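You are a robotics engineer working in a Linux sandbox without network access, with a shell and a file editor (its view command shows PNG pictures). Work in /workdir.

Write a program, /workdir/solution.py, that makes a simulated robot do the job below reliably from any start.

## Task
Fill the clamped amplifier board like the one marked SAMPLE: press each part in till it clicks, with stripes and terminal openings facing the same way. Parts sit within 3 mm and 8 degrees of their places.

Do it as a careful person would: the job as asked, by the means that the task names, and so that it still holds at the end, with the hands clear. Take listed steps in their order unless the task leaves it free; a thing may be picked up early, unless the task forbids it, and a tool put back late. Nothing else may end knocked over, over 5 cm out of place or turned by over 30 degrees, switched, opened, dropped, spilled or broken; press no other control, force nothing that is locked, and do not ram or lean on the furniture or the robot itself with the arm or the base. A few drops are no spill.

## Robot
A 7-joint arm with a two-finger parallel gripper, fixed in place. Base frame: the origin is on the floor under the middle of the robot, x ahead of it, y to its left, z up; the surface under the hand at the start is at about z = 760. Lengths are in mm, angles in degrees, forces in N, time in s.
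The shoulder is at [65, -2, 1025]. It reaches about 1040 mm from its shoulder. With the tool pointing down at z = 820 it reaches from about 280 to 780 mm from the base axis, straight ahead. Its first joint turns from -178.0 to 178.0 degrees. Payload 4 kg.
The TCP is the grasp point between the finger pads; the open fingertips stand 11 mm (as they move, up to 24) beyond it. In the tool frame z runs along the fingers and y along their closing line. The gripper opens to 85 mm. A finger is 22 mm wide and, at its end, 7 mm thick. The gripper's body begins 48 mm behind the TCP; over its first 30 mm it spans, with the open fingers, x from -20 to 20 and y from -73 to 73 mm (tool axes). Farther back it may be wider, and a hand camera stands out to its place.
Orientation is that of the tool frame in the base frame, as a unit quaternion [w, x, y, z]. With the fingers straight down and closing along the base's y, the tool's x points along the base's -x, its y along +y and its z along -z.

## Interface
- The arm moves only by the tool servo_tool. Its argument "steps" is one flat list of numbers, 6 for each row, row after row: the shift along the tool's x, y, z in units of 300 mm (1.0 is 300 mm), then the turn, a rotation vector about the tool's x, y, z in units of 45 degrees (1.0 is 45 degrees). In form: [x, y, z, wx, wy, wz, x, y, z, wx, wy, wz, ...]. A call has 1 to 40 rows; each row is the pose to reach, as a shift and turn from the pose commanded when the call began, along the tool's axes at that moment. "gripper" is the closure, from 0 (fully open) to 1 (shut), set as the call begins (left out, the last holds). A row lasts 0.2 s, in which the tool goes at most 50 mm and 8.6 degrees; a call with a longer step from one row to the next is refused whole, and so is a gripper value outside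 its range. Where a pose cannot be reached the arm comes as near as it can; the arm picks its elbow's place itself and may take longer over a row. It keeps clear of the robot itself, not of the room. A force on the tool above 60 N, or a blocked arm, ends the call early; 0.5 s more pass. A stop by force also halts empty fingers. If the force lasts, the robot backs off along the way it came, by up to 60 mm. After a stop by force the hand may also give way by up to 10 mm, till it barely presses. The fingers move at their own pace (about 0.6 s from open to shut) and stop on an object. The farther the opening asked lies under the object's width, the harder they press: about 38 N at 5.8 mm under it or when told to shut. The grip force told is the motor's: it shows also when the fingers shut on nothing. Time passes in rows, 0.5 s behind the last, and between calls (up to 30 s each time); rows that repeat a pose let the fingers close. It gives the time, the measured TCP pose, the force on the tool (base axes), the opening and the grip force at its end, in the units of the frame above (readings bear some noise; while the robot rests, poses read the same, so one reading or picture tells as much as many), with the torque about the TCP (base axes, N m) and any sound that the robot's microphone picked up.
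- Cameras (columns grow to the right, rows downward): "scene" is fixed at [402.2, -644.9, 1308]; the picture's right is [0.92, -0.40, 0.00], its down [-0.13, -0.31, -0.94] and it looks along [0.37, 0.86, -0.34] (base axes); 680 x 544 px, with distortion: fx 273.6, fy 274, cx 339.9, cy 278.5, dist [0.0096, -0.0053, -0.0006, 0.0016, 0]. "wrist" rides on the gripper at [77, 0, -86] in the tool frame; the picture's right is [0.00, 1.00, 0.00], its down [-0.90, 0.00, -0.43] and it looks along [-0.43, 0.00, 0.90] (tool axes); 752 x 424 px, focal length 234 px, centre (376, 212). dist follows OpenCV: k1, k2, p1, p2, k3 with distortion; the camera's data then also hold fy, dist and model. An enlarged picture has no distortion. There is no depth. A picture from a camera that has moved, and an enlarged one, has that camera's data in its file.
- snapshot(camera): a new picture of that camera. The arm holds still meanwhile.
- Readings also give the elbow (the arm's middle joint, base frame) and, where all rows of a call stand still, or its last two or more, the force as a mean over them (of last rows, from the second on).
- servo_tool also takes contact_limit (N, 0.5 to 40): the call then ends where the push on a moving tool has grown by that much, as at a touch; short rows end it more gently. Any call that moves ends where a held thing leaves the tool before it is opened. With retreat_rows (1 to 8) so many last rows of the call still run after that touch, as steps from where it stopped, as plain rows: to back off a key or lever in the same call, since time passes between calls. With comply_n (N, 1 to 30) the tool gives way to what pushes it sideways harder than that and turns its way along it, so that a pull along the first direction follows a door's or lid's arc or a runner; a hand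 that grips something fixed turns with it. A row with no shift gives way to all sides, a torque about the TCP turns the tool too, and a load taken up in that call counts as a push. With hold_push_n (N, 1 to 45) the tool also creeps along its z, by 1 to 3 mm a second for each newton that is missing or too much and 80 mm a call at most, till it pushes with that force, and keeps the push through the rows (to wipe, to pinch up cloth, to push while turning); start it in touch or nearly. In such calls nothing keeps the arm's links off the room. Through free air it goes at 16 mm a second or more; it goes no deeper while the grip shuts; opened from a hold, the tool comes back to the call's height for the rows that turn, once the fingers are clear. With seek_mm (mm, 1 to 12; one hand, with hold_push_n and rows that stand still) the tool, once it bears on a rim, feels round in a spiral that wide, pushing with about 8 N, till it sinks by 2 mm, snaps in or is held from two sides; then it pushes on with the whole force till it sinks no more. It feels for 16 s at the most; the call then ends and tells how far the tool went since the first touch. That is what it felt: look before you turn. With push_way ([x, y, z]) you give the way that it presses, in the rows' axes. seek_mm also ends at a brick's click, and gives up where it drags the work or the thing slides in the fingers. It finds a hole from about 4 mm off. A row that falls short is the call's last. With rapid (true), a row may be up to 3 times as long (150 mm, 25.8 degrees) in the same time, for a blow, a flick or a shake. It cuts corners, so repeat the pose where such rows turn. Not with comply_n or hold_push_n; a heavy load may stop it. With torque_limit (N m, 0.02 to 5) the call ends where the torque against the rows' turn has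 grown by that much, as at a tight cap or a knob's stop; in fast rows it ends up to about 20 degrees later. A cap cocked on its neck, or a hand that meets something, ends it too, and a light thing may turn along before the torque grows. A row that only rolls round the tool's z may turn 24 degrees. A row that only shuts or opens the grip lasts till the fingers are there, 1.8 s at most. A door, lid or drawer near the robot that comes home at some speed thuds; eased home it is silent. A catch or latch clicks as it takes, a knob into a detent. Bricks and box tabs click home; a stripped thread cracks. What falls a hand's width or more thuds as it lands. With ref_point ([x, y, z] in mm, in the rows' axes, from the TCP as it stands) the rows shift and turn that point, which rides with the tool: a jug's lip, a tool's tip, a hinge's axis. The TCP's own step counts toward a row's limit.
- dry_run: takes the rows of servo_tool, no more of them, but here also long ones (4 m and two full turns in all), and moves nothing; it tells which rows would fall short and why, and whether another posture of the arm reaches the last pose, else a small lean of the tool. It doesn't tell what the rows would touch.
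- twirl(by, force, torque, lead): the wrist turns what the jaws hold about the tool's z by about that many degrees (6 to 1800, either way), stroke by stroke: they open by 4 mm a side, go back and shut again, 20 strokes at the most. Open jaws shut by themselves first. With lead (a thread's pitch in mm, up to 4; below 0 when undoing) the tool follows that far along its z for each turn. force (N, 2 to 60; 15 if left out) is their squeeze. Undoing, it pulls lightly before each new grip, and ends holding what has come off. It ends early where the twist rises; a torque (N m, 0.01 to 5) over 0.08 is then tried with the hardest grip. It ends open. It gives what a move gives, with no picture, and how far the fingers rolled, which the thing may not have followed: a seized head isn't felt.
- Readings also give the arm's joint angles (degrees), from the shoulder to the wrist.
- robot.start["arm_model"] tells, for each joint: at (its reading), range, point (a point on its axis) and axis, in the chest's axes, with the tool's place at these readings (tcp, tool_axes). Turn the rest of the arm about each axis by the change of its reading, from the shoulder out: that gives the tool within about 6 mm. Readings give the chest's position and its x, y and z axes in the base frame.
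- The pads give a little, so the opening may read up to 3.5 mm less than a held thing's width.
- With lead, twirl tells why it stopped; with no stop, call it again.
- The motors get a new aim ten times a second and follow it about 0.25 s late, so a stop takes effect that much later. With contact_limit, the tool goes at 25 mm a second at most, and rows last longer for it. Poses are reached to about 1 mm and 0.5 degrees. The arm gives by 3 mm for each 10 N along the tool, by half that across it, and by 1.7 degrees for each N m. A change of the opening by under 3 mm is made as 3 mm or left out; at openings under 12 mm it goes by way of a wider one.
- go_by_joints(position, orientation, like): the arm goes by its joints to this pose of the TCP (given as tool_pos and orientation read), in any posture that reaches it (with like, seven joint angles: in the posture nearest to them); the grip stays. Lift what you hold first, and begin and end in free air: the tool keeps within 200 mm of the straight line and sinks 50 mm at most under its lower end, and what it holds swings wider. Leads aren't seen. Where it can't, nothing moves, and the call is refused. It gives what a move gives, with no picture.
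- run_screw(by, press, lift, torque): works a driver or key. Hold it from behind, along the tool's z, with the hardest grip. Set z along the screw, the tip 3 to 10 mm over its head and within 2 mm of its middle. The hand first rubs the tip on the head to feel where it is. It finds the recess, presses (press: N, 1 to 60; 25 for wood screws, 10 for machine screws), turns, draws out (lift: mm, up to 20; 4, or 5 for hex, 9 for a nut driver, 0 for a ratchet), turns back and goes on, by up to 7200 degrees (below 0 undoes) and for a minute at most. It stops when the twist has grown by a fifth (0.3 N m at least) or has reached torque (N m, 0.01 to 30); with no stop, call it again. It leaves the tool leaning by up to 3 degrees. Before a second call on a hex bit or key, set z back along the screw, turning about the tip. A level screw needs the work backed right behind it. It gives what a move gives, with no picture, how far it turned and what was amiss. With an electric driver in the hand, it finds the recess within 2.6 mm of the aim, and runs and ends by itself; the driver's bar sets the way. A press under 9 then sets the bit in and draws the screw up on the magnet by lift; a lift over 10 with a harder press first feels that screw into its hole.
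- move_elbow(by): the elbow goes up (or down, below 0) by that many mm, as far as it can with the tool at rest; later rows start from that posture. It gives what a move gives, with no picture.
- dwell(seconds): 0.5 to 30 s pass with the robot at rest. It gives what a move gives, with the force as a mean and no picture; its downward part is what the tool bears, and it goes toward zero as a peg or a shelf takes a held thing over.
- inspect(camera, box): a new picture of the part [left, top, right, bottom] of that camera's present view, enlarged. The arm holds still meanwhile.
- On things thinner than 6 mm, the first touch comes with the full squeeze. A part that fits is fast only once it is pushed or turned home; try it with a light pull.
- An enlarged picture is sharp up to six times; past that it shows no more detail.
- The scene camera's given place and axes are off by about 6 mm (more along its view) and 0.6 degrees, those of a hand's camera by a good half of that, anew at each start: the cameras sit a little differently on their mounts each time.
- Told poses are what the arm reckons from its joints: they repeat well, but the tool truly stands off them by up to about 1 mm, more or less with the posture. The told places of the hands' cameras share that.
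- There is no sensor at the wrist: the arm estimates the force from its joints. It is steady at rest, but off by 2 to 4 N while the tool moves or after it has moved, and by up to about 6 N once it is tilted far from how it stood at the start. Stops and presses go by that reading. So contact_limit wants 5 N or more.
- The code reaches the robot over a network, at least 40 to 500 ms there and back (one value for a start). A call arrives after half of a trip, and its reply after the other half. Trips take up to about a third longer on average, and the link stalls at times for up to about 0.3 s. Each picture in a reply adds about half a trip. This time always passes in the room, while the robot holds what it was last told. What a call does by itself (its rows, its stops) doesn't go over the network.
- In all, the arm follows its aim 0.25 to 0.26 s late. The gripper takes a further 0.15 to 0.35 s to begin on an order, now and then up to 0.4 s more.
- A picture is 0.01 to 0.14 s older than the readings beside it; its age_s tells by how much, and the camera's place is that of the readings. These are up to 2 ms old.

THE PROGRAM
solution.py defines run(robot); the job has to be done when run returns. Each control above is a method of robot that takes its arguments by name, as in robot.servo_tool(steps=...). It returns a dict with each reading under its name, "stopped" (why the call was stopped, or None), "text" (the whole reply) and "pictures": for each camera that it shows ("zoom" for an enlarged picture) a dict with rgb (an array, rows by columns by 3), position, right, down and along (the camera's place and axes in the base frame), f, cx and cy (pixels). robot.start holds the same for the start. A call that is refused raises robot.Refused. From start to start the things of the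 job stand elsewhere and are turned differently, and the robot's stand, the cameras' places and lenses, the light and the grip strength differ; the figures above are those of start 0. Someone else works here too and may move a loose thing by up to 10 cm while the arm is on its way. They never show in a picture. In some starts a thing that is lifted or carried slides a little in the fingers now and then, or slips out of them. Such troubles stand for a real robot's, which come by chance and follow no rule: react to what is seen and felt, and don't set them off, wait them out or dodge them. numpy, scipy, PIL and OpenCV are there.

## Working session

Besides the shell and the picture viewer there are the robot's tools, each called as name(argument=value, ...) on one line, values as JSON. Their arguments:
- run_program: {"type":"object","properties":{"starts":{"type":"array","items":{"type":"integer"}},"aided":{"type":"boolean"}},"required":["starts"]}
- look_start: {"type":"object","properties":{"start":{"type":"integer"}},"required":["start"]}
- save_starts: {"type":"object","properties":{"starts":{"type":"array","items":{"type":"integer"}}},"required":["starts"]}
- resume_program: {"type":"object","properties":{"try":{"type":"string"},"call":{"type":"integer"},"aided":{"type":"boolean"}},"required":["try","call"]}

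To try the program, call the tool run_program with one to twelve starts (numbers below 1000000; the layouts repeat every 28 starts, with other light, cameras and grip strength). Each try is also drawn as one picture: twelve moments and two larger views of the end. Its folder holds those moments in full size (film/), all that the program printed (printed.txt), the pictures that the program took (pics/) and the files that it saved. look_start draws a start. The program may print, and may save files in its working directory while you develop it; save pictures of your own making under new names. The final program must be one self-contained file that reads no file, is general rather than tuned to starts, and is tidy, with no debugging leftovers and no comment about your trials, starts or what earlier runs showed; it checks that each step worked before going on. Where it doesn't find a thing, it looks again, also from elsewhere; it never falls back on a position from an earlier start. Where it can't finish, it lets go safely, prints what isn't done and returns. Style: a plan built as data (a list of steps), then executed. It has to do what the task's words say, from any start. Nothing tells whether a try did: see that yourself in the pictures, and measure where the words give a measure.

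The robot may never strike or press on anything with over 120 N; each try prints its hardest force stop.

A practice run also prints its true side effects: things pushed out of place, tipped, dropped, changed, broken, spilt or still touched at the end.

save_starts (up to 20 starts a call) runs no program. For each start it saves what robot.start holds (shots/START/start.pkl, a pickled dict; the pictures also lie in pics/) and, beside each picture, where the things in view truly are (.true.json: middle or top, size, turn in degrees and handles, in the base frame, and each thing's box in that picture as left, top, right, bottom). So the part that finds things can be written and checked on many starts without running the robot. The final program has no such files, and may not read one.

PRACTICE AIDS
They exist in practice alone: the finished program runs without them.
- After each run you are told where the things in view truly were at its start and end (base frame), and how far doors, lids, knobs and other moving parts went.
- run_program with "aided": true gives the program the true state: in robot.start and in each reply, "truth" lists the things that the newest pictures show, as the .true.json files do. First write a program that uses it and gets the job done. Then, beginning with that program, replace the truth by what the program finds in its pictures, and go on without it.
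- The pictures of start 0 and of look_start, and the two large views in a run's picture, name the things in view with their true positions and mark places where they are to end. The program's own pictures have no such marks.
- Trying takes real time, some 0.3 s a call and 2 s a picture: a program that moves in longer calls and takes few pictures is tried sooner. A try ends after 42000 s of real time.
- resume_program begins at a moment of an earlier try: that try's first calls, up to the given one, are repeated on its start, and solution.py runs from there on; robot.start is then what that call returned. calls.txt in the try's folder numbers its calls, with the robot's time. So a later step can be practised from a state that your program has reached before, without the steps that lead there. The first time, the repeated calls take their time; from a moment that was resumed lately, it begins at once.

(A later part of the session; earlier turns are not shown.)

View /tmp/m.png

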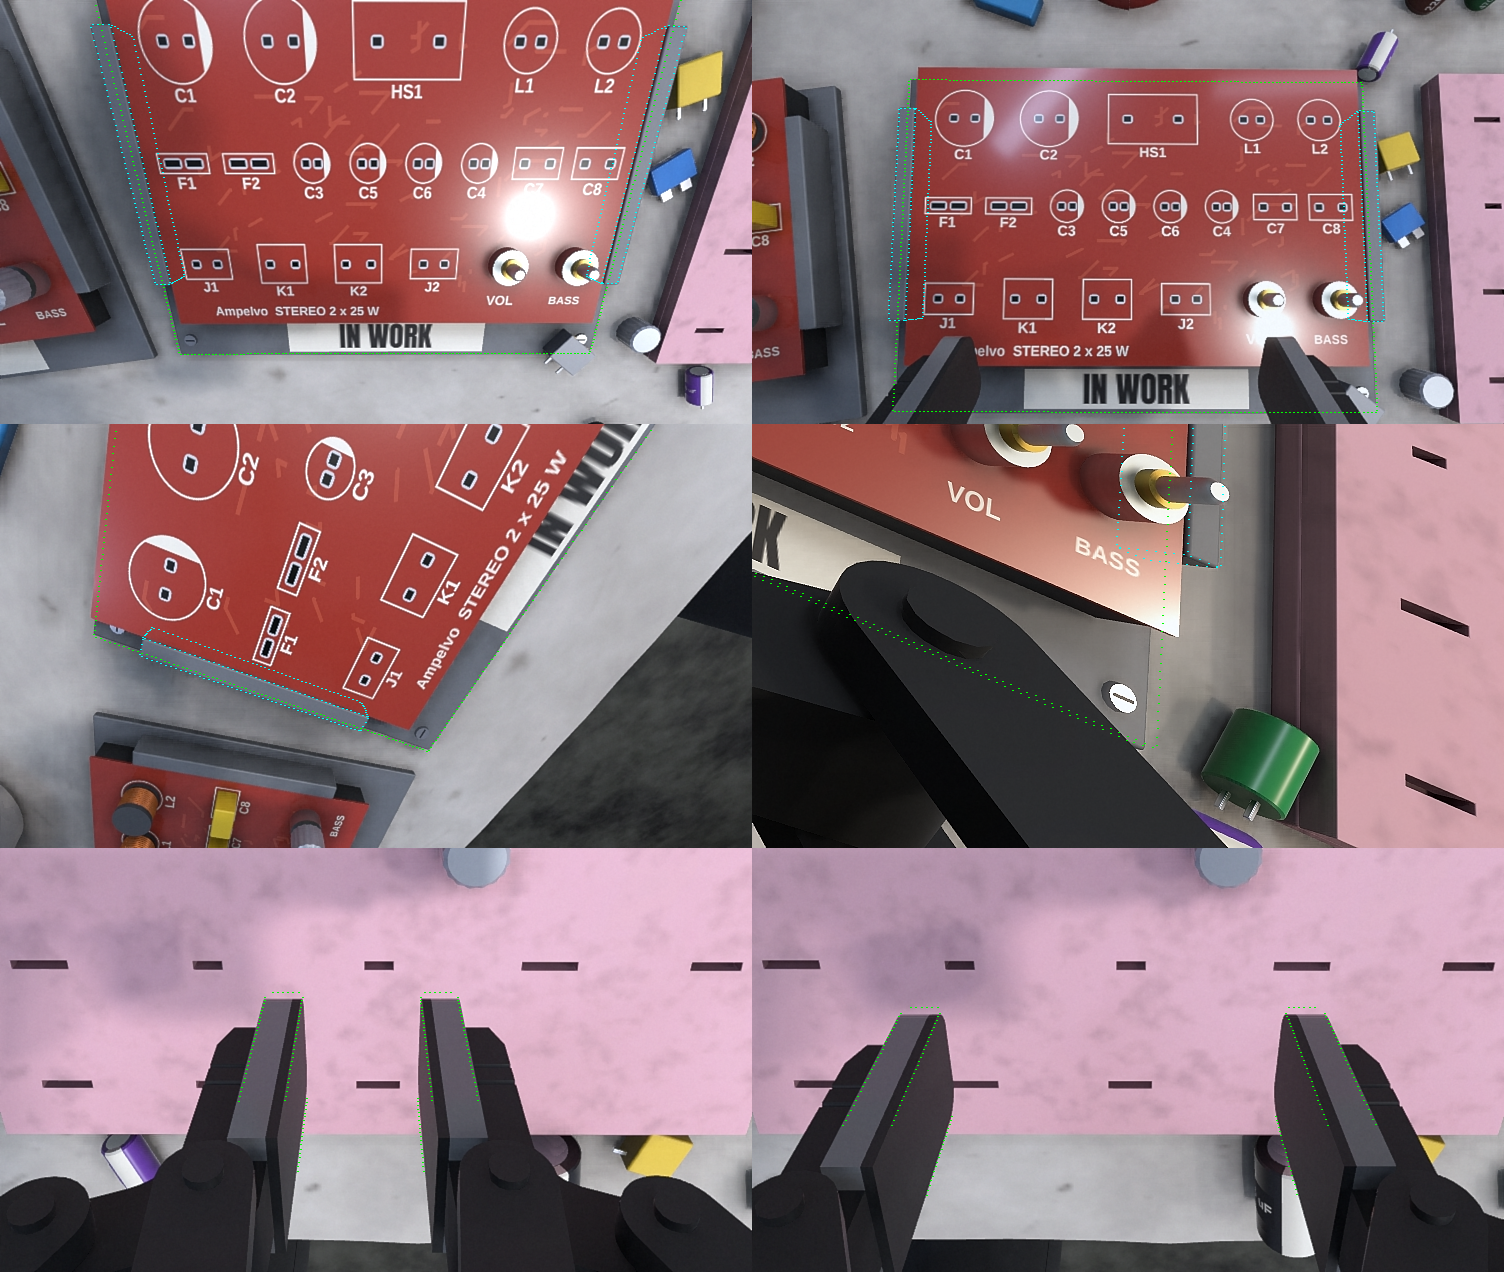

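```bash
cd /workdir; ls -la . src dev; cat src/p1_base.py
```

```text
.:
total 52
drwxr-xr-x  8 agent agent  4096 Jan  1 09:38 .
drwxr-xr-x 22 root  root   4096 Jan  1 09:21 ..
drwxr-xr-x  2 agent agent  4096 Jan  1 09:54 dev
drwxr-xr-x  2 agent agent  4096 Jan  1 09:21 pics
drwxr-xr-x 15 agent agent  4096 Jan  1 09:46 runs
drwxr-xr-x 30 agent agent  4096 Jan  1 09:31 shots
-rw-r--r--  1 agent agent 16121 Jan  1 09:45 solution.py
drwxr-xr-x  2 agent agent  4096 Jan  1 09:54 src
drwxr-xr-x  3 agent agent  4096 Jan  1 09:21 start0

dev:
total 72
drwxr-xr-x 2 agent agent 4096 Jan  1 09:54 .
drwxr-xr-x 8 agent agent 4096 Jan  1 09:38 ..
-rw-r--r-- 1 agent agent 2905 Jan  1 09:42 ba.py
-rw-r--r-- 1 agent agent 1881 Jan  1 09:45 calib0.py
-rw-r--r-- 1 agent agent  863 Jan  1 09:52 dv.py
-rw-r--r-- 1 agent agent  853 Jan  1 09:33 ex1.py
-rw-r--r-- 1 agent agent  621 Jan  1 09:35 ex2.py
-rw-r--r-- 1 agent agent 3837 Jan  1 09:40 ex3.py
-rw-r--r-- 1 agent agent 4322 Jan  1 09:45 ex4.py
-rw-r--r-- 1 agent agent 1102 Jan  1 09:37 grip_meas.py
-rw-r--r-- 1 agent agent 1402 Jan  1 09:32 lib0.py
-rw-r--r-- 1 agent agent  612 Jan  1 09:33 mont.py
-rw-r--r-- 1 agent agent  689 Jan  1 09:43 t1.py
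-rw-r--r-- 1 agent agent  906 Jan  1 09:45 t2.py
-rw-r--r-- 1 agent agent 1350 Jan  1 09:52 t3.py
-rw-r--r-- 1 agent agent 2664 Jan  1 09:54 t4.py
-rw-r--r-- 1 agent agent 3319 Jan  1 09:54 t5.py

src:
total 36
drwxr-xr-x 2 agent agent  4096 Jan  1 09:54 .
drwxr-xr-x 8 agent agent  4096 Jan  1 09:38 ..
-rw-r--r-- 1 agent agent  7646 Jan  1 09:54 p1_base.py
-rw-r--r-- 1 agent agent  2303 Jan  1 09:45 p2_camera.py
-rw-r--r-- 1 agent agent 12201 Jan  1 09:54 p3_shapes.py
-rw-r--r-- 1 agent agent  3729 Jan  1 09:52 p4_fit.py
from itertools import product

import cv2
import numpy as np
from scipy import ndimage
from scipy.optimize import least_squares
from scipy.spatial.transform import Rotation

# ---------------------------------------------------------------- geometry

X, Y, Z = np.eye(3)
DOWN = np.diag([-1.0, 1.0, -1.0])


class Trouble(Exception):
    """A step did not work out; the scene has to be looked at afresh."""


def rot(vector):
    """Rotation matrices from rotation vectors in degrees."""
    return Rotation.from_rotvec(np.radians(vector)).as_matrix()


def rotvec(matrix):
    return np.degrees(Rotation.from_matrix(matrix).as_rotvec())


def about(axis, degrees):
    return rot(np.multiply.outer(degrees, axis))


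def unit(v):
    return v / np.maximum(np.linalg.norm(v, axis=-1, keepdims=True), 1e-9)


def wrap(degrees, period=360.0):
    return (degrees + period / 2) % period - period / 2


def heading(v):
    return np.degrees(np.arctan2(v[1], v[0]))


def angle(a, b):
    return np.degrees(np.arccos(np.clip(unit(a) @ unit(b), -1, 1)))


def shortest_turn(a, b):
    """Rotation vector that takes direction a to direction b."""
    return unit(np.cross(a, b)) * angle(a, b)


class Pose:
    """A rigid transform: origin p and axes R."""

    def __init__(self, p=(0, 0, 0), R=np.eye(3)):
        self.p, self.R = np.array(p, float), np.array(R, float)

    def __matmul__(self, other):
        if isinstance(other, Pose):
            return Pose(self.p + self.R @ other.p, self.R @ other.R)
        return np.asarray(other, float) @ self.R.T + self.p

    def inv(self):
        return Pose(-self.R.T @ self.p, self.R.T)

    def shifted(self, shift):
        return Pose(self.p + shift, self.R)

    def nudged(self, step):
        """Shifted by step[:3] and turned about its own origin by step[3:], both in outer axes."""
        return Pose(self.p + step[:3], rot(step[3:]) @ self.R)

    def at_height(self, z):
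        return Pose([*self.p[:2], z], self.R)


def tool_axes(yaw, lean=0.0):
    """Fingers down, camera toward yaw + 180; a positive lean lifts the camera's side."""
    return about(Z, yaw) @ about(Y, lean) @ DOWN


def swing_twist(R):
    """Splits a tool orientation into a tilt (rotation vector) and a yaw."""
    swing = shortest_turn(-Z, R[:, 2])
    return swing, heading((rot(-swing) @ R @ DOWN)[:, 0])


# ---------------------------------------------------------------- arm


class Kinematics:
    """The arm's joint model, for telling beforehand which poses are within easy reach."""

    def __init__(self, start):
        model = start["arm_model"]
        chest = Pose(start["chest position"], np.array(start["chest axes"]).T)
        self.zero = np.array(model["at"])
        self.low, self.high = np.array(model["range"]).T
        self.points = chest @ model["point"]
        self.axes = unit(np.array(model["axis"]) @ chest.R.T)
        self.tool = chest @ Pose(model["tcp"], rot(rotvec(np.array(model["tool_axes"]).T)))

    def forward(self, joints):
        """The tool's pose and its Jacobian, with turns in degrees."""
        turns = rot(self.axes * (joints - self.zero)[:, None])
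        R, p, axes, points = np.eye(3), np.zeros(3), [], []
        for turn, axis, point in zip(turns, self.axes, self.points):
            axes.append(R @ axis)
            points.append(p + R @ point)
            R = R @ turn
            p = points[-1] - R @ point
        tool, axes = Pose(p, R) @ self.tool, np.array(axes)
        return tool, np.hstack([np.radians(np.cross(axes, tool.p - points)), axes]).T

    def follow(self, joints, poses):
        """Joint angles after tracking the poses, and the least margin to a limit on the way."""
        weight = np.array([0.2, 0.2, 0.2, 1, 1, 1])
        joints, margin = np.array(joints, float), np.inf
        for goal in poses:
            for _ in range(12):
                tool, jacobian = self.forward(joints)
                error = weight * np.r_[goal.p - tool.p, rotvec(goal.R @ tool.R.T)]
                if np.abs(error).max() < 0.1:
                    break
                J = weight[:, None] * jacobian
                inverse = J.T @ np.linalg.inv(J @ J.T + 0.003 * np.eye(6))
                step = inverse @ error
                joints = joints + step * min(1, 25 / np.abs(step).max())
            else:
                return joints, -np.inf
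            room = np.minimum(joints - self.low, self.high - joints)
            margin = min(margin, room.min(), joints[3] - 12)
        return joints, margin

    def seed(self, pose):
        """A rough elbow-up posture for the pose."""
        azimuth = heading(pose.p)
        return np.array([azimuth, 50, 0, 65, 0, 65, wrap(swing_twist(pose.R)[1] - azimuth + 180)])

    def margin(self, *poses):
        """How many degrees the joints keep from their limits through these poses."""
        first = poses[0]
        joints = self.seed(first)
        return self.follow(joints, poses)[1]


def blend(a, b, laps=0, step=40.0, turn=7.5):
    """Poses along the straight way from a to b, with extra whole turns of the yaw."""
    (swing_a, yaw_a), (swing_b, yaw_b) = swing_twist(a.R), swing_twist(b.R)
    twist = wrap(yaw_b - yaw_a) + 360 * laps
    turning = abs(twist) + np.linalg.norm(swing_b - swing_a)
    count = int(np.ceil(max(1, np.linalg.norm(b.p - a.p) / step, turning / turn)))
    return [Pose(a.p + t * (b.p - a.p), rot(swing_a + t * (swing_b - swing_a)) @ tool_axes(yaw_a + t * twist))
            for t in np.arange(1, count + 1) / count]


class Arm:
    """Moves the tool along poses given in the base frame."""

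    def __init__(self, robot):
        self.robot = robot
        self.kinematics = Kinematics(robot.start)
        self.note(robot.start)
        self.aim = self.pose

    def note(self, reply):
        w, x, y, z = reply["orientation"]
        self.pose = Pose(reply["tool_pos"], Rotation.from_quat([x, y, z, w]).as_matrix())
        self.joints = np.array(reply["joint angles"])
        self.opening = reply["opening"]
        self.force = np.array(reply["force"])
        self.reply = reply

    def run(self, poses, **options):
        """Runs the poses as rows; returns why that was stopped, or None."""
        for first in range(0, len(poses), 20):
            rows = [self.aim.inv() @ pose for pose in poses[first:first + 20]]
            steps = np.concatenate([np.r_[row.p / 300, rotvec(row.R) / 45] for row in rows])
            self.note(self.robot.servo_tool(steps=steps.tolist(), **options))
            self.aim = self.aim @ rows[-1]
            if self.reply["stopped"] or np.linalg.norm(self.aim.p - self.pose.p) > 8:
                self.aim = self.pose
                return self.reply["stopped"] or "fell short"
        return None

    def way(self, goals, step=40.0):
        """Rows through the goals, each leg turning the way round that the wrist allows."""
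        rows, here, joints = [], self.aim, self.joints
        for goal in goals:
            twist = wrap(swing_twist(goal.R)[1] - swing_twist(here.R)[1])
            options = []
            for laps in (0, -np.sign(twist)):
                leg = blend(here, goal, laps, step)
                options.append((*self.kinematics.follow(joints, leg[:-1:2] + leg[-1:]), leg))
                if options[-1][1] > 0:
                    break
            joints, _, leg = max(options, key=lambda option: option[1])
            rows, here = rows + leg, goal
        return rows

    def move(self, *goals, step=40.0, **options):
        stopped = self.run(self.way(goals, step), **options)
        if stopped:
            raise Trouble(f"the arm was stopped on its way: {stopped}")
```

```bash
cd /workdir; cat src/p2_camera.py src/p3_shapes.py src/p4_fit.py
```

```text
# ---------------------------------------------------------------- camera

MOUNT = Pose([76.8, 0, -85.9], about(Y, -25.5) @ about(Z, 90))
WIDTH, HEIGHT = 752, 424


def sample(image, uv, border=0.0):
    """Bilinear image values at picture coordinates of any shape."""
    flat = np.nan_to_num(uv.reshape(-1, 2) - 0.5, nan=-9).clip(-9, 9999).astype(np.float32)
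    count = len(flat)
    grid = np.zeros((count // 1000 + 1, 1000, 2), np.float32)
    grid.reshape(-1, 2)[:count] = flat
    values = cv2.remap(image, grid, None, cv2.INTER_LINEAR, borderValue=(border,) * 4)
    return values.reshape(-1, *image.shape[2:])[:count].reshape(uv.shape[:-1] + image.shape[2:])


def blur(image, sigma):
    return cv2.GaussianBlur(image, (0, 0), sigma)


def disc(radius):
    size = 2 * int(round(radius)) + 1
    return cv2.getStructuringElement(cv2.MORPH_ELLIPSE, (size, size))


class View:
    """A picture with its camera's place."""

    def __init__(self, picture, correction=Pose(), balance=1.0, opening=85.0):
        axes = np.array([picture["right"], picture["down"], picture["along"]]).T
        self.told = Pose(picture["position"], rot(rotvec(axes)))
        self.pose = self.told @ correction
        self.tool = self.told @ MOUNT.inv()
        self.opening = opening
        self.f, self.centre = picture["f"], np.array([picture["cx"], picture["cy"]])
        self.raw = picture["rgb"]
        self.rgb = (self.raw * balance).astype(np.float32)

    def project(self, points, pose=None):
        pose = pose or self.pose
        local = (points - pose.p) @ pose.R
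        return local[..., :2] / np.maximum(local[..., 2:], 1e-3) * self.f + self.centre

    def rays(self, uv):
        flat = (uv - self.centre) / self.f
        return np.concatenate([flat, np.ones_like(flat[..., :1])], -1) @ self.pose.R.T

    def ground(self, uv, z):
        """Where the rays through these pixels meet the level z."""
        rays = self.rays(uv)
        return self.pose.p + rays * ((z - self.pose.p[2]) / np.minimum(rays[..., 2:], -1e-3))

    def inside(self, uv, rim=2):
        return ((uv > rim) & (uv < np.array(self.rgb.shape[1::-1]) - rim)).all(-1)

    def scale(self, point):
        """Pixels per mm at that point."""
        return self.f / max((point - self.pose.p) @ self.pose.R[:, 2], 1.0)


# ---------------------------------------------------------------- shapes of the parts

PAINTS = ["red", "blue", "yellow", "orange", "green", "purple", "dark", "grey", "white", "metal", "any"]
HUES = {"red": (358, 12), "blue": (212, 20), "yellow": (47, 11), "orange": (23, 11), "green": (135, 30),
        "purple": (270, 22)}
PIN = 6.0
PIN_WIDTH = 1.4
SHARP, OUTLINE = 0, 1


class Box:
    """A solid block between two corners, given in a frame."""

    def __init__(self, frame, low, high, name=""):
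        low, high = np.array(low, float), np.array(high, float)
        self.pose, self.half, self.name = frame @ Pose((low + high) / 2), np.abs(high - low) / 2, name

    def corners(self):
        return self.pose @ (self.half * (np.indices((2, 2, 2)).reshape(3, -1).T * 2 - 1))

    def distance(self, points):
        """Distance of the points from the block, negative inside it."""
        gap = np.abs(self.pose.inv() @ points) - self.half
        return np.linalg.norm(np.maximum(gap, 0), axis=-1) + np.minimum(gap.max(-1), 0)

    def top(self):
        return self.pose.p[2] + self.half[2]


def rectangle(width, depth, z=0.0):
    return np.array([[-1, -1, 0], [1, -1, 0], [1, 1, 0], [-1, 1, 0]]) * [width / 2, depth / 2, 0] + z * Z


def circle(radius, sides, z=0.0):
    return radius * about(Z, np.arange(sides) * 360 / sides) @ X + z * Z


def spread(length, pitch):
    """Evenly spread fractions of a length, about a pitch apart."""
    count = max(1, int(round(length / pitch)))
    return (np.arange(count) + 0.5) / count


class Shape:
    """Sample points on a thing's painted faces and on its edges.

    skin rows: point, normal, area, paint.
    edge rows: point, tangent, both faces' normals, SHARP or OUTLINE, weight, and a gate with its limit:
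    the sample is hidden by the thing itself unless the cosine between gate and line of sight exceeds the limit.
    """

    def __init__(self, pitch):
        self.pitch, self.skin, self.edges = pitch, [], []

    def dot(self, point, normal, area, paint):
        name = paint(point, normal) if callable(paint) else paint
        self.skin.append([*point, *normal, area, PAINTS.index(name)])

    def line(self, a, b, normal, other, kind=SHARP, weight=1.0, gate=Z, limit=-2.0):
        a, b = np.array(a, float), np.array(b, float)
        length = np.linalg.norm(b - a)
        steps = spread(length, self.pitch)
        for t in steps:
            self.edges.append([*(a + t * (b - a)), *((b - a) / length), *normal, *other, kind,
                               weight * length / len(steps), *gate, limit])

    def mark(self, corners, normal, weight=1.0):
        """The border of a mark on a flat face."""
        for a, b in zip(corners, np.roll(corners, -1, 0)):
            self.line(a, b, normal, normal, weight=weight)

    def block_edges(self, low, high, bevel=0.2):
        middle, half = np.add(low, high) / 2, np.subtract(high, low) / 2
        for axis in range(3):
            along, one, two = np.roll(np.eye(3), -axis, 0)
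            for a, b in ((one, two), (one, -two), (-one, two), (-one, -two)):
                centre = middle + (a + b) * (half - bevel)
                self.line(centre - along * half, centre + along * half, a, b)

    def block_faces(self, low, high, paint):
        middle, size = np.add(low, high) / 2, np.subtract(high, low)
        for axis in range(3):
            normal, one, two = np.roll(np.eye(3), -axis, 0)
            across, along = spread(size @ one, self.pitch) - 0.5, spread(size @ two, self.pitch) - 0.5
            area = (size @ one) * (size @ two) / len(across) / len(along)
            for side, s, t in product((-1, 1), across, along):
                self.dot(middle + size * (side * normal / 2 + s * one + t * two), side * normal, area, paint)

    def ring(self, radius, z, first, second, weight=1.0):
        """A circular edge between two faces whose normals are given as (outward, upward)."""
        sides = max(8, int(2 * np.pi * radius / self.pitch))
        for out in circle(1, sides):
            self.edges.append([*(out * radius + z * Z), -out[1], out[0], 0, *(first[0] * out + first[1] * Z),
                               *(second[0] * out + second[1] * Z), SHARP, weight * 2 * np.pi * radius / sides, *Z, -2])

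    def lathe(self, profile, paint):
        """A round body from its (radius, height) profile, given from the bottom up."""
        profile = np.array(profile, float)
        normals = unit(np.diff(profile, axis=0)[:, ::-1] * [1, -1])
        for (radius, z), first, second in zip(profile[1:-1], normals, normals[1:]):
            self.ring(radius, z, first, second)
        for a, b, normal in zip(profile, profile[1:], normals):
            length = np.linalg.norm(b - a)
            steps = spread(length, self.pitch)
            for radius, z in a + steps[:, None] * (b - a):
                sides = max(3, int(round(2 * np.pi * radius / self.pitch)))
                for out in circle(1, sides):
                    area = 2 * np.pi * radius / sides * length / len(steps)
                    self.dot(out * radius + z * Z, normal[0] * out + normal[1] * Z, area, paint)
            if normal[0] > 0.9:
                outs = circle(1, 48 if self.pitch < 2 else 16)
                for before, out, after in zip(np.roll(outs, 1, 0), outs, np.roll(outs, -1, 0)):
                    self.line(out * a[0] + a[1] * Z, out * b[0] + b[1] * Z, unit(before + out), unit(out + after),
                              OUTLINE)

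    def pin(self, x, width, shade):
        """A pin under a body that reaches about `shade` mm beyond it."""
        corners = rectangle(width, PIN_WIDTH)
        for top, corner in product(np.arange(0, PIN, 2.0), corners):
            at = corner + [x, 0, -top]
            self.line(at, at - 2 * Z, X * np.sign(corner), Y * np.sign(corner), OUTLINE, 1.5, -Z,
                      -np.sin(np.arctan((top + 0.3) / shade)))
        tip = corners + [x, 0, -PIN]
        for a, b in zip(tip, np.roll(tip, -1, 0)):
            self.line(a, b, unit(np.cross(b - a, Z)), -Z, OUTLINE, 1.5, -Z, -np.sin(np.arctan(PIN / shade)))

    def finish(self):
        self.skin = np.array(self.skin, np.float32).reshape(-1, 8)
        self.edges = np.array(self.edges, np.float32)
        return self


class Kind:
    """A kind of part. Its frame: origin under the body's middle, z up, x along its row of pins."""

    def __init__(self, name, style, size, paint, spacing=0.0, pin_width=PIN_WIDTH):
        self.name, self.style, self.paint, self.spacing, self.pin_width = name, style, paint, spacing, pin_width
        self.size = np.array(size, float)
        self.width, self.depth, self.height = size
        self.low, self.high = self.size * [-0.5, -0.5, 0], self.size * [0.5, 0.5, 1]
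        self.round = style in ("can", "choke", "knob")
        self.keyed = style in ("can", "terminal")
        self.pin = PIN if spacing else 0.0
        self.middle = Z * self.height / 2
        self.rough, self.fine = self.build(max(2.5, self.width / 7)), self.build(1.0)
        base = circle(self.width / 2, 16) if self.round else rectangle(self.width, self.depth)
        self.body = np.vstack([base, base + self.height * Z])
        self.tips = np.array([[x, 0, -self.pin] for x in (-spacing / 2, spacing / 2)])
        self.hull = np.vstack([self.body, self.tips])
        self.cloud = np.vstack([self.hull, self.tips * [1, 1, 0.5], self.rough.skin[:, :3]])

    def build(self, pitch):
        shape = Shape(pitch)
        getattr(self, "build_" + self.style)(shape)
        for x in (-self.spacing / 2, self.spacing / 2) if self.spacing else ():
            shape.pin(x, self.pin_width, (self.width + self.depth) / 4)
        return shape.finish()

    def chamfered(self, chamfer):
        radius, top = self.width / 2, self.height
        return [(0, 0), (radius - chamfer, 0), (radius, chamfer), (radius, top - chamfer), (radius - chamfer, top),
                (0, top)]

    def build_block(self, shape):
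        shape.block_edges(self.low, self.high)
        shape.block_faces(self.low, self.high, self.paint)

    def build_terminal(self, shape):
        """A block with two brass screws on top and two openings toward -y."""
        def paint(point, normal):
            near = abs(abs(point[0]) - 5) < 2.4
            if near and normal[2] > 0.5 and abs(point[1]) < 2.4:
                return "yellow"
            return "dark" if near and normal[1] < -0.5 and 2 < point[2] < 8 else "grey"
        shape.block_edges(self.low, self.high)
        shape.block_faces(self.low, self.high, paint)
        for x in (-5, 5):
            shape.mark(circle(2.4, 8, self.height) + x * X, Z)
            shape.mark(rectangle(5, 6)[:, [0, 2, 1]] + [x, -self.depth / 2, 5], -Y)

    def build_can(self, shape):
        """A sleeved cylinder with a bare top and a white stripe toward +x."""
        radius, stripe = self.width / 2, 28.0
        lid = 0.82 * radius - 1

        def paint(point, normal):
            if normal[2] > 0.9 and np.hypot(*point[:2]) < lid:
                return "metal"
            return "white" if normal[2] > -0.9 and abs(heading(point)) < stripe else self.paint
        shape.lathe(self.chamfered(0.2 + radius / 14), paint)
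        shape.ring(lid, self.height, (0, 1), (0, 1))
        for out in about(Z, np.array([-stripe, stripe])) @ X:
            shape.line(out * radius + Z, out * radius + Z * (self.height - 1), out, out, weight=1.5)

    def build_choke(self, shape):
        """Copper windings between two dark flanges."""
        radius, top, flange = self.width / 2, self.height, 3.0
        shape.lathe([(0, 0), (radius, 0), (radius, flange), (radius, top - flange), (radius, top), (0, top)],
                    lambda point, normal: "orange" if flange < point[2] < top - flange else "dark")

    def build_knob(self, shape):
        """A ribbed cylinder with a bore underneath."""
        shape.lathe(self.chamfered(1.0), "metal")
        shape.ring(3.4, 0, (0, -1), (0, -1), weight=2.0)

    def build_fins(self, shape):
        """A base plate with eight fins across it."""
        plate, fin = 4.0, 1.6
        shape.block_faces(self.low, self.high, lambda p, n: "metal" if p[2] < plate or abs(n[0]) > 0.5 else "any")
        shape.block_edges(self.low, [*self.high[:2], plate], bevel=0)
        shape.edges = [edge for edge in shape.edges if edge[2] < plate - 0.2]
        for x, side in product(np.linspace(-1, 1, 8) * (self.width - fin) / 2, (-1, 1)):
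            at = np.array([x + side * fin / 2, self.depth / 2, self.height])
            outer = abs(at[0]) > self.width / 2 - 0.1
            weight = 1.0 if outer else 0.3
            shape.line(at * [1, -1, 1], at, Z, side * X if outer else Z, weight=weight)
            for way in (-1, 1):
                top = at * [1, way, 1]
                shape.line([*top[:2], plate], top, way * Y, side * X if outer else way * Y, weight=weight)

    def box(self, pose, name=""):
        return Box(pose, self.low, self.high, name)

    def rests(self):
        """The ways it can lie or stand, before turning about the vertical."""
        rolls = {"can": range(0, 360, 45), "choke": (0, 45, 90, 135), "knob": (0,), "terminal": (0, 90, 180)}
        lying = [about(X, 90) @ about(Z, roll) for roll in rolls.get(self.style, (0, 90))]
        return np.array(lying + [np.eye(3), about(X, 180)])


RED_FUSE = Kind("red fuse", "block", (19, 5, 12), "red", 9.2, 5.2)
BLUE_FUSE = Kind("blue fuse", "block", (19, 5, 12), "blue", 9.2, 5.2)
FILM = Kind("film capacitor", "block", (18, 10, 15), "yellow", 11)
RELAY = Kind("relay", "block", (20, 16, 16), "orange", 12)
TERMINAL = Kind("terminal block", "terminal", (20, 12, 15), "grey", 10)
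GREEN_CAN = Kind("green capacitor", "can", (13, 13, 20), "green", 5.2)
PURPLE_CAN = Kind("purple capacitor", "can", (13, 13, 20), "purple", 5.2)
BIG_CAN = Kind("large capacitor", "can", (25, 25, 35.2), "dark", 10)
CHOKE = Kind("choke", "choke", (18, 18, 18.4), "orange", 8)
HEAT_SINK = Kind("heat sink", "fins", (40, 22, 29), "metal", 24)
KNOB = Kind("knob", "knob", (16, 16, 16), "metal")
KINDS = [RED_FUSE, BLUE_FUSE, FILM, RELAY, GREEN_CAN, PURPLE_CAN, CHOKE, BIG_CAN, HEAT_SINK, TERMINAL, KNOB]


# ---------------------------------------------------------------- fitting shapes to pictures


def edge_sight(edges, way):
    """Which edge samples show, and which of them lie on the outline; way points to the camera."""
    first, second = (way * edges[:, 6:9]).sum(-1), (way * edges[:, 9:12]).sum(-1)
    outline = first * second < 0
    shown = np.where(edges[:, 12] == OUTLINE, outline, np.maximum(first, second) > 0.12 * ~outline)
    return shown & ((way * edges[:, 14:17]).sum(-1) > edges[:, 17]), outline


def edge_offsets(view, edges, pose, reach):
    """Finds the picture's edges near a shape's own: points, picture normals, offsets in mm and weights."""
    way = unit(pose.inv() @ view.pose.p - edges[:, :3])
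    shown, outline = edge_sight(edges, way)
    points = pose @ edges[:, :3]
    uv = view.project(points)
    along = view.project(points + edges[:, 3:6] @ pose.R.T) - uv
    scale = view.scale(pose.p)
    shown &= view.inside(uv, reach * scale + 3) & ~view.hidden(points) & (np.hypot(*along.T) > 0.25 * scale)
    points, uv, along = points[shown], uv[shown], unit(along[shown])
    normal = along[:, ::-1] * [1, -1]
    step = max(0.5, reach * scale / 10)
    offsets = np.arange(-12, 13) * step
    spots = uv[:, None] + offsets[:, None] * normal[:, None]
    profile = sum(sample(view.tone, spots + side * along[:, None]) for side in (-0.3 * scale, 0, 0.3 * scale)) / 3
    gap = max(1, int(round(1.0 / step)))
    slope = np.zeros(profile.shape[:2])
    slope[:, gap:-gap] = np.linalg.norm(profile[:, 2 * gap:] - profile[:, :-2 * gap], axis=-1)
    peak = (slope > np.roll(slope, 1, 1)) & (slope >= np.roll(slope, -1, 1))
    peak[:, :gap + 1] = peak[:, -gap - 1:] = False
    worth = peak * slope / (slope + 0.15) * np.exp(-(offsets / scale / reach) ** 2)
    best = worth.argmax(1).clip(1, len(offsets) - 2)
    before, here, after = (slope[np.arange(len(best)), best + k] for k in (-1, 0, 1))
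    found = offsets[best] + step * (0.5 * (before - after) / np.minimum(before - 2 * here + after, -1e-6)).clip(-1, 1)
    weight = edges[shown, 13] * np.where(outline[shown], 1.0, 0.6)
    return points, normal, found / scale, weight, (worth.max(1) > 0) * here ** 2 / (here ** 2 + 0.07 ** 2)


def refine(shape, pose, views, reaches=(2.0, 1.5, 1.0, 0.7, 0.5, 0.5), slack=(3, 3, 3, 15, 15, 15), pivot=Z * 0):
    """Pulls a shape onto the edges in the pictures; slack is how far each of its six freedoms is in doubt.

    Returns the pose and the share of its edges that were found.
    """
    start, stiffness, share = pose, 1 / np.array(slack, float), 0.0
    for reach in reaches:
        centre = pose @ pivot
        rows = [np.diag(stiffness)]
        sides = [stiffness * np.r_[start @ pivot - centre, rotvec(start.R @ pose.R.T)]]
        found = total = 1e-6
        for view in views:
            points, normal, offset, weight, strength = edge_offsets(view, shape.edges, pose, reach)
            base = view.project(points)
            slopes = np.stack([((view.project(points + 0.1 * axis) - base) * normal).sum(1) for axis in np.eye(3)], 1)
            slopes /= 0.1 * view.scale(pose.p)
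            trust = strength / (1 + (offset / (0.4 * reach)) ** 2)
            root = np.sqrt(weight * trust / 4) / (0.4 * reach)
            rows.append(root[:, None] * np.hstack([slopes, np.radians(np.cross(points - centre, slopes))]))
            sides.append(root * offset)
            found += (weight * strength * np.exp(-(offset / 0.6) ** 2)).sum()
            total += weight.sum()
        step = np.linalg.lstsq(np.vstack(rows), np.concatenate(sides), rcond=None)[0]
        pose, share = Pose(centre, pose.R).nudged(step) @ Pose(-pivot), found / total * (total > 1)
    return pose, share
```

```bash
cd /workdir; cat dev/calib0.py dev/ex3.py dev/dv.py dev/mont.py; cat dev/t2.py
```

```text
from scipy.spatial import cKDTree
PL=[(-82,45,10),(-42,45,10),(7,45,24),(54,45,8),(86,45,8),(-88,3,9.2),(-60,3,9.2),(-33,3,5.2),(-9,3,5.2),(15,3,5.2),(39,3,5.2),(64,3,11),(90,3,11),(-86,-40,10),(-50,-40,12),(-14,-40,12),(22,-40,10)]
HOLES=np.array([[x+s*p/2,y,0] for x,y,p in PL for s in (-1,1)],float)
def dark_spots(view,scale):
    red=view.rgb[...,0]
    around=cv2.morphologyEx(red,cv2.MORPH_CLOSE,np.ones((int(5*scale)|1,)*2))
    n,labels,stats,centres=cv2.connectedComponentsWithStats((red<0.5*around).astype('u1'))
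    area=stats[:,4]/scale**2
    ok=(area>3)&(area<30)&(stats[:,4]>0.4*stats[:,2]*stats[:,3])&view.inside(centres,4*scale)
    return centres[ok]+.5
def match(view,board):
    uv=dark_spots(view,view.scale(board.p))
    P=(board.inv()@view.ground(uv,board.p[2]))[:,:2]
    best=(0,)
    for turn in np.arange(-5,5.1,1.0):
      for sc in (0.97,1,1.03):
        Q=sc*P@about(Z,turn)[:2,:2].T
        d=(HOLES[None,:,:2]-Q[:,None]).reshape(-1,2); near=np.flatnonzero(np.abs(d).max(1)<20)
        if len(near)==0: continue
        groups=cKDTree(d[near]).query_ball_point(d[near],1.5)
        g=max(groups,key=len)
        if len(g)>best[0]: best=(len(g),near[g])
    i,j=np.divmod(best[1],len(HOLES))
    return uv[i],j
def calibrate(views,board,extra=None):
    M=[match(v,board) for v in views]
    def res(x):
        fix=Pose().nudged(x[:6]); b=board.nudged(np.r_[x[6:9],0,0,x[9]])
        out=[x[:6]/[4,4,4,.5,.5,.5]]
        for v,(uv,j),e in zip(views,M,x[10:].reshape(-1,6)):
            tool=v.tool.nudged(e)
            out+= [((v.project(b@HOLES[j],tool@MOUNT@fix)-uv)/v.scale(b.p)/0.15).ravel(), e/[.3,.3,.3,.05,.05,.05]]
        if extra: out.append(extra(fix))
        return np.concatenate(out)
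    r=least_squares(res,np.zeros(10+6*len(views)),loss='soft_l1')
    x=r.x
    return Pose().nudged(x[:6]),board.nudged(np.r_[x[6:9],0,0,x[9]]),r,M
import pickle
MOUNT=np.array([77.,0,-86])
def proj(c,P):
    W=np.asarray(P,float)-c['position']; d=W@c['along']
    return np.stack([W@c['right']/d*c['f']+c['cx'],W@c['down']/d*c.get('fy',c['f'])+c['cy']],-1)
def ortho(c,z,s=2.0):
    x,y=np.meshgrid(np.arange(-100,1000,s),np.arange(-600,900,s))
    P=np.stack([x,y,0*x+z],-1); uv=proj(c,P).astype('f'); uv[(P-c['position'])@c['along']<10]=-9
    return cv2.remap(c['rgb'],uv[...,0]-.5,uv[...,1]-.5,cv2.INTER_LINEAR)
def blobs(mask,s=2.0,close=9):
    m=cv2.morphologyEx(mask.astype('u1'),cv2.MORPH_CLOSE,np.ones((close,close)))
    m=cv2.morphologyEx(m,cv2.MORPH_OPEN,np.ones((7,7)))
    out=[]
    for c in cv2.findContours(m,cv2.RETR_EXTERNAL,cv2.CHAIN_APPROX_NONE)[0]:
        (x,y),(w,h),a=cv2.minAreaRect(c)
        if w<h: w,h,a=h,w,a+90
        out.append((cv2.contourArea(c)*s*s,np.array([x*s-100,y*s-600]),w*s,h*s,a))
    return sorted(out,key=lambda b:-b[0])
def coarse(c):
    o=ortho(c,775).astype('f')+1; r,g,b=o[...,0],o[...,1],o[...,2]
    pink=(r>1.13*g)&(b>1.04*g)&(g>0.5*r)&(r>70)
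    red=(r>1.45*g)&(r>1.45*b)&(r>50)&~pink
    return blobs(pink)[:1],blobs(red)[:3]
def run(robot):
    a=Arm(robot); out=[]
    def shot(tag,target=None,zoom=1):
        if target is None: r=robot.snapshot(camera='wrist'); c=r['pictures']['wrist']
        else:
            cam=a.pose@Pose(MOUNT,np.array([[0,1,0],[-.9026,0,-.4305],[-.4305,0,.9026]]).T)
            q=cam.inv()@target; u,v=q[:2]/q[2]*234+[376,212]
            w,h=376/zoom,212/zoom; u=np.clip(u,w,752-w); v=np.clip(v,h,424-h)
            r=robot.inspect(camera='wrist',box=[int(u-w),int(v-h),int(u+w),int(v+h)]); c=r['pictures']['zoom']
        out.append(dict(tag=tag,cam=c,p=a.pose.p,R=a.pose.R,joints=a.joints,opening=a.opening,truth=r.get('truth')))
        return c
    def go(pose,**k):
        pred=a.kinematics.follow(a.joints,a.way([pose]))
        st=a.run(a.way([pose]),**k)
        e=a.pose.p-pose.p
        if st or np.abs(e).max()>1.5 or np.abs(pred[0]-a.joints).max()>20: print('go',pose.p.round(),st,e.round(1),a.joints,pred[0].round(),np.round(pred[1]))
    def camat(c,yaw,lean=0):
        R=tool_axes(yaw,lean); return Pose(np.array(c)-R@MOUNT,R)
    az=heading(a.pose.p); rad=about(Z,az)@X
    go(camat(rad*540+Z*1200,az+180,35))
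    c=shot('over'); pk,rd=coarse(c)
    foam=pk[0]; F=np.r_[foam[1],775]
    rd=sorted([b for b in rd if b[0]>17000],key=lambda b:np.linalg.norm(b[1]-foam[1]))
    ex=about(Z,foam[4])@X
    if ex@(F[:2].tolist()+[0]-np.r_[rd[0][1],0])<0: ex=-ex
    B=Pose(F*[1,1,0],about(Z,heading(ex)))   # x: from board toward foam, y: away from robot
    print('foam',np.round(np.hstack(foam)),'reds',[(B.inv()@np.r_[b[1],0]).round().tolist()[:2]+[round(b[2]),round(b[3])] for b in rd])
    yb=heading(B.R[:,1]); W=np.r_[rd[0][1],775]
    for dyaw,lean,off,h in ((180,0,(0,0),200),(90,0,(0,0),200),(270,0,(0,0),200),(180,30,(0,-40),190),(110,-10,(-40,20),170),(250,25,(0,0),220)):
        go(camat(W+B.R@np.r_[off,h],yb+dyaw,lean)); shot('board',W,1.7)
    S=W+B.R@[-292,0,10] if len(rd)<2 else np.r_[rd[1][1],785]
    S=B@np.r_[(B.inv()@W)[:2]+[-292,-3],785]
    go(camat(S+B.R@[0,20,260],yb+180,10)); shot('sample',S,2.3)
    go(camat(S+B.R@[30,-130,200],yb+180,35)); shot('sample',S,2.0)
    for x,y in ((-130,-110),(0,-110),(130,-110),(130,0),(0,0),(-130,0),(-130,110),(0,110),(130,110)):
        c=B@[x,y,1000]
        for lean in (0,10,20,30,40):
            pose=camat(c,heading(c)+180 if 0 else yb+180,lean)
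            if a.kinematics.margin(pose)>5: break
        go(pose); shot('survey',B@[x*.75,y*.6,765],1.7)
    R=tool_axes(yb+180)
    go(Pose(B@[0,0,900],R))
    for g in (0.3,0.75):
        go(Pose(B@[0,0,860],R),gripper=g); a.note(robot.dwell(seconds=0.5)); shot('finger',a.pose@[0,0,15],3)
    pickle.dump(dict(views=out,B=(B.p,B.R),W=W),open('out.pkl','wb'))
import sys,pickle,time,json,glob
sys.path.insert(0,'/workdir/dev')
from mont import mont
def overlay(view,shape,pose,img=None,col=(0,255,0),k=1):
    if img is None: img=cv2.resize(view.raw[...,::-1],None,fx=k,fy=k,interpolation=cv2.INTER_CUBIC)
    e=shape.edges; way=unit(pose.inv()@view.pose.p-e[:,:3]); sh,_=edge_sight(e,way)
    P=pose@e[sh,:3]; P=P[~view.hidden(P)]
    for u,v in view.project(P)*k:
        if 0<=u<img.shape[1] and 0<=v<img.shape[0]: img[int(v),int(u)]=col; img[int(v),max(0,int(u)-1)]=col
    return img
def crop(view,img,p,half_mm,size=260):
    k=img.shape[1]/752
    u,v=view.project(np.array(p))*k; h=half_mm*view.scale(p)*k
    M=np.array([[size/2/h,0,size/2-u*size/2/h],[0,size/2/h,size/2-v*size/2/h]])
    return cv2.warpAffine(img,M,(size,size),flags=cv2.INTER_LINEAR)
np.set_printoptions(suppress=True,linewidth=200,precision=2)
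import sys, cv2, numpy as np
def mont(files,out,cols=2,scale=1.0):
    L=[cv2.imread(f) if isinstance(f,str) else f for f in files]
    if scale!=1: L=[cv2.resize(i,None,fx=scale,fy=scale,interpolation=cv2.INTER_AREA if scale<1 else cv2.INTER_CUBIC) for i in L]
    h=max(i.shape[0] for i in L); w=max(i.shape[1] for i in L)
    rows=(len(L)+cols-1)//cols
    M=np.zeros((rows*h,cols*w,3),np.uint8)
    for k,i in enumerate(L): M[k//cols*h:k//cols*h+i.shape[0],k%cols*w:k%cols*w+i.shape[1]]=i
    cv2.imwrite(out,M)
if __name__=='__main__':
    mont(sys.argv[4:],sys.argv[1],int(sys.argv[2]),float(sys.argv[3]))
import sys,pickle,time
for f in ('src/p1_base.py','src/p2_camera.py','dev/calib0.py'): exec(open(f).read())
np.set_printoptions(suppress=True,linewidth=200)
cal={}; R=[[] for _ in HOLES]
for s in range(6):
    d=pickle.load(open(f'runs/008_start{s}/out.pkl','rb'))
    V=[View(v['cam']) for v in d['views'] if v['tag']=='board']
    B=Pose([*d['W'][:2],782],d['B'][1]); t=time.time()
    fix,b,r,M=calibrate(V,B)
    print(s,r.x[:6].round(2),b.p.round(1),heading(b.R[:,0]).round(2),[len(m[1]) for m in M],np.std(r.fun).round(2),r.x[10:].reshape(-1,6).std(0).round(2),round(time.time()-t,1))
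    for v,(uv,j),e in zip(V,M,r.x[10:].reshape(-1,6)):
        v.pose=v.tool.nudged(e)@MOUNT@fix
        for jj,q in zip(j,b.inv()@v.ground(uv,b.p[2])): R[jj].append(q-HOLES[jj])
    cal[s]=(fix.p,fix.R,b.p,b.R)
print(np.array([np.median(r,0)[:2] for r in R]).round(2).T)
pickle.dump(cal,open('/tmp/cal.pkl','wb'))
```

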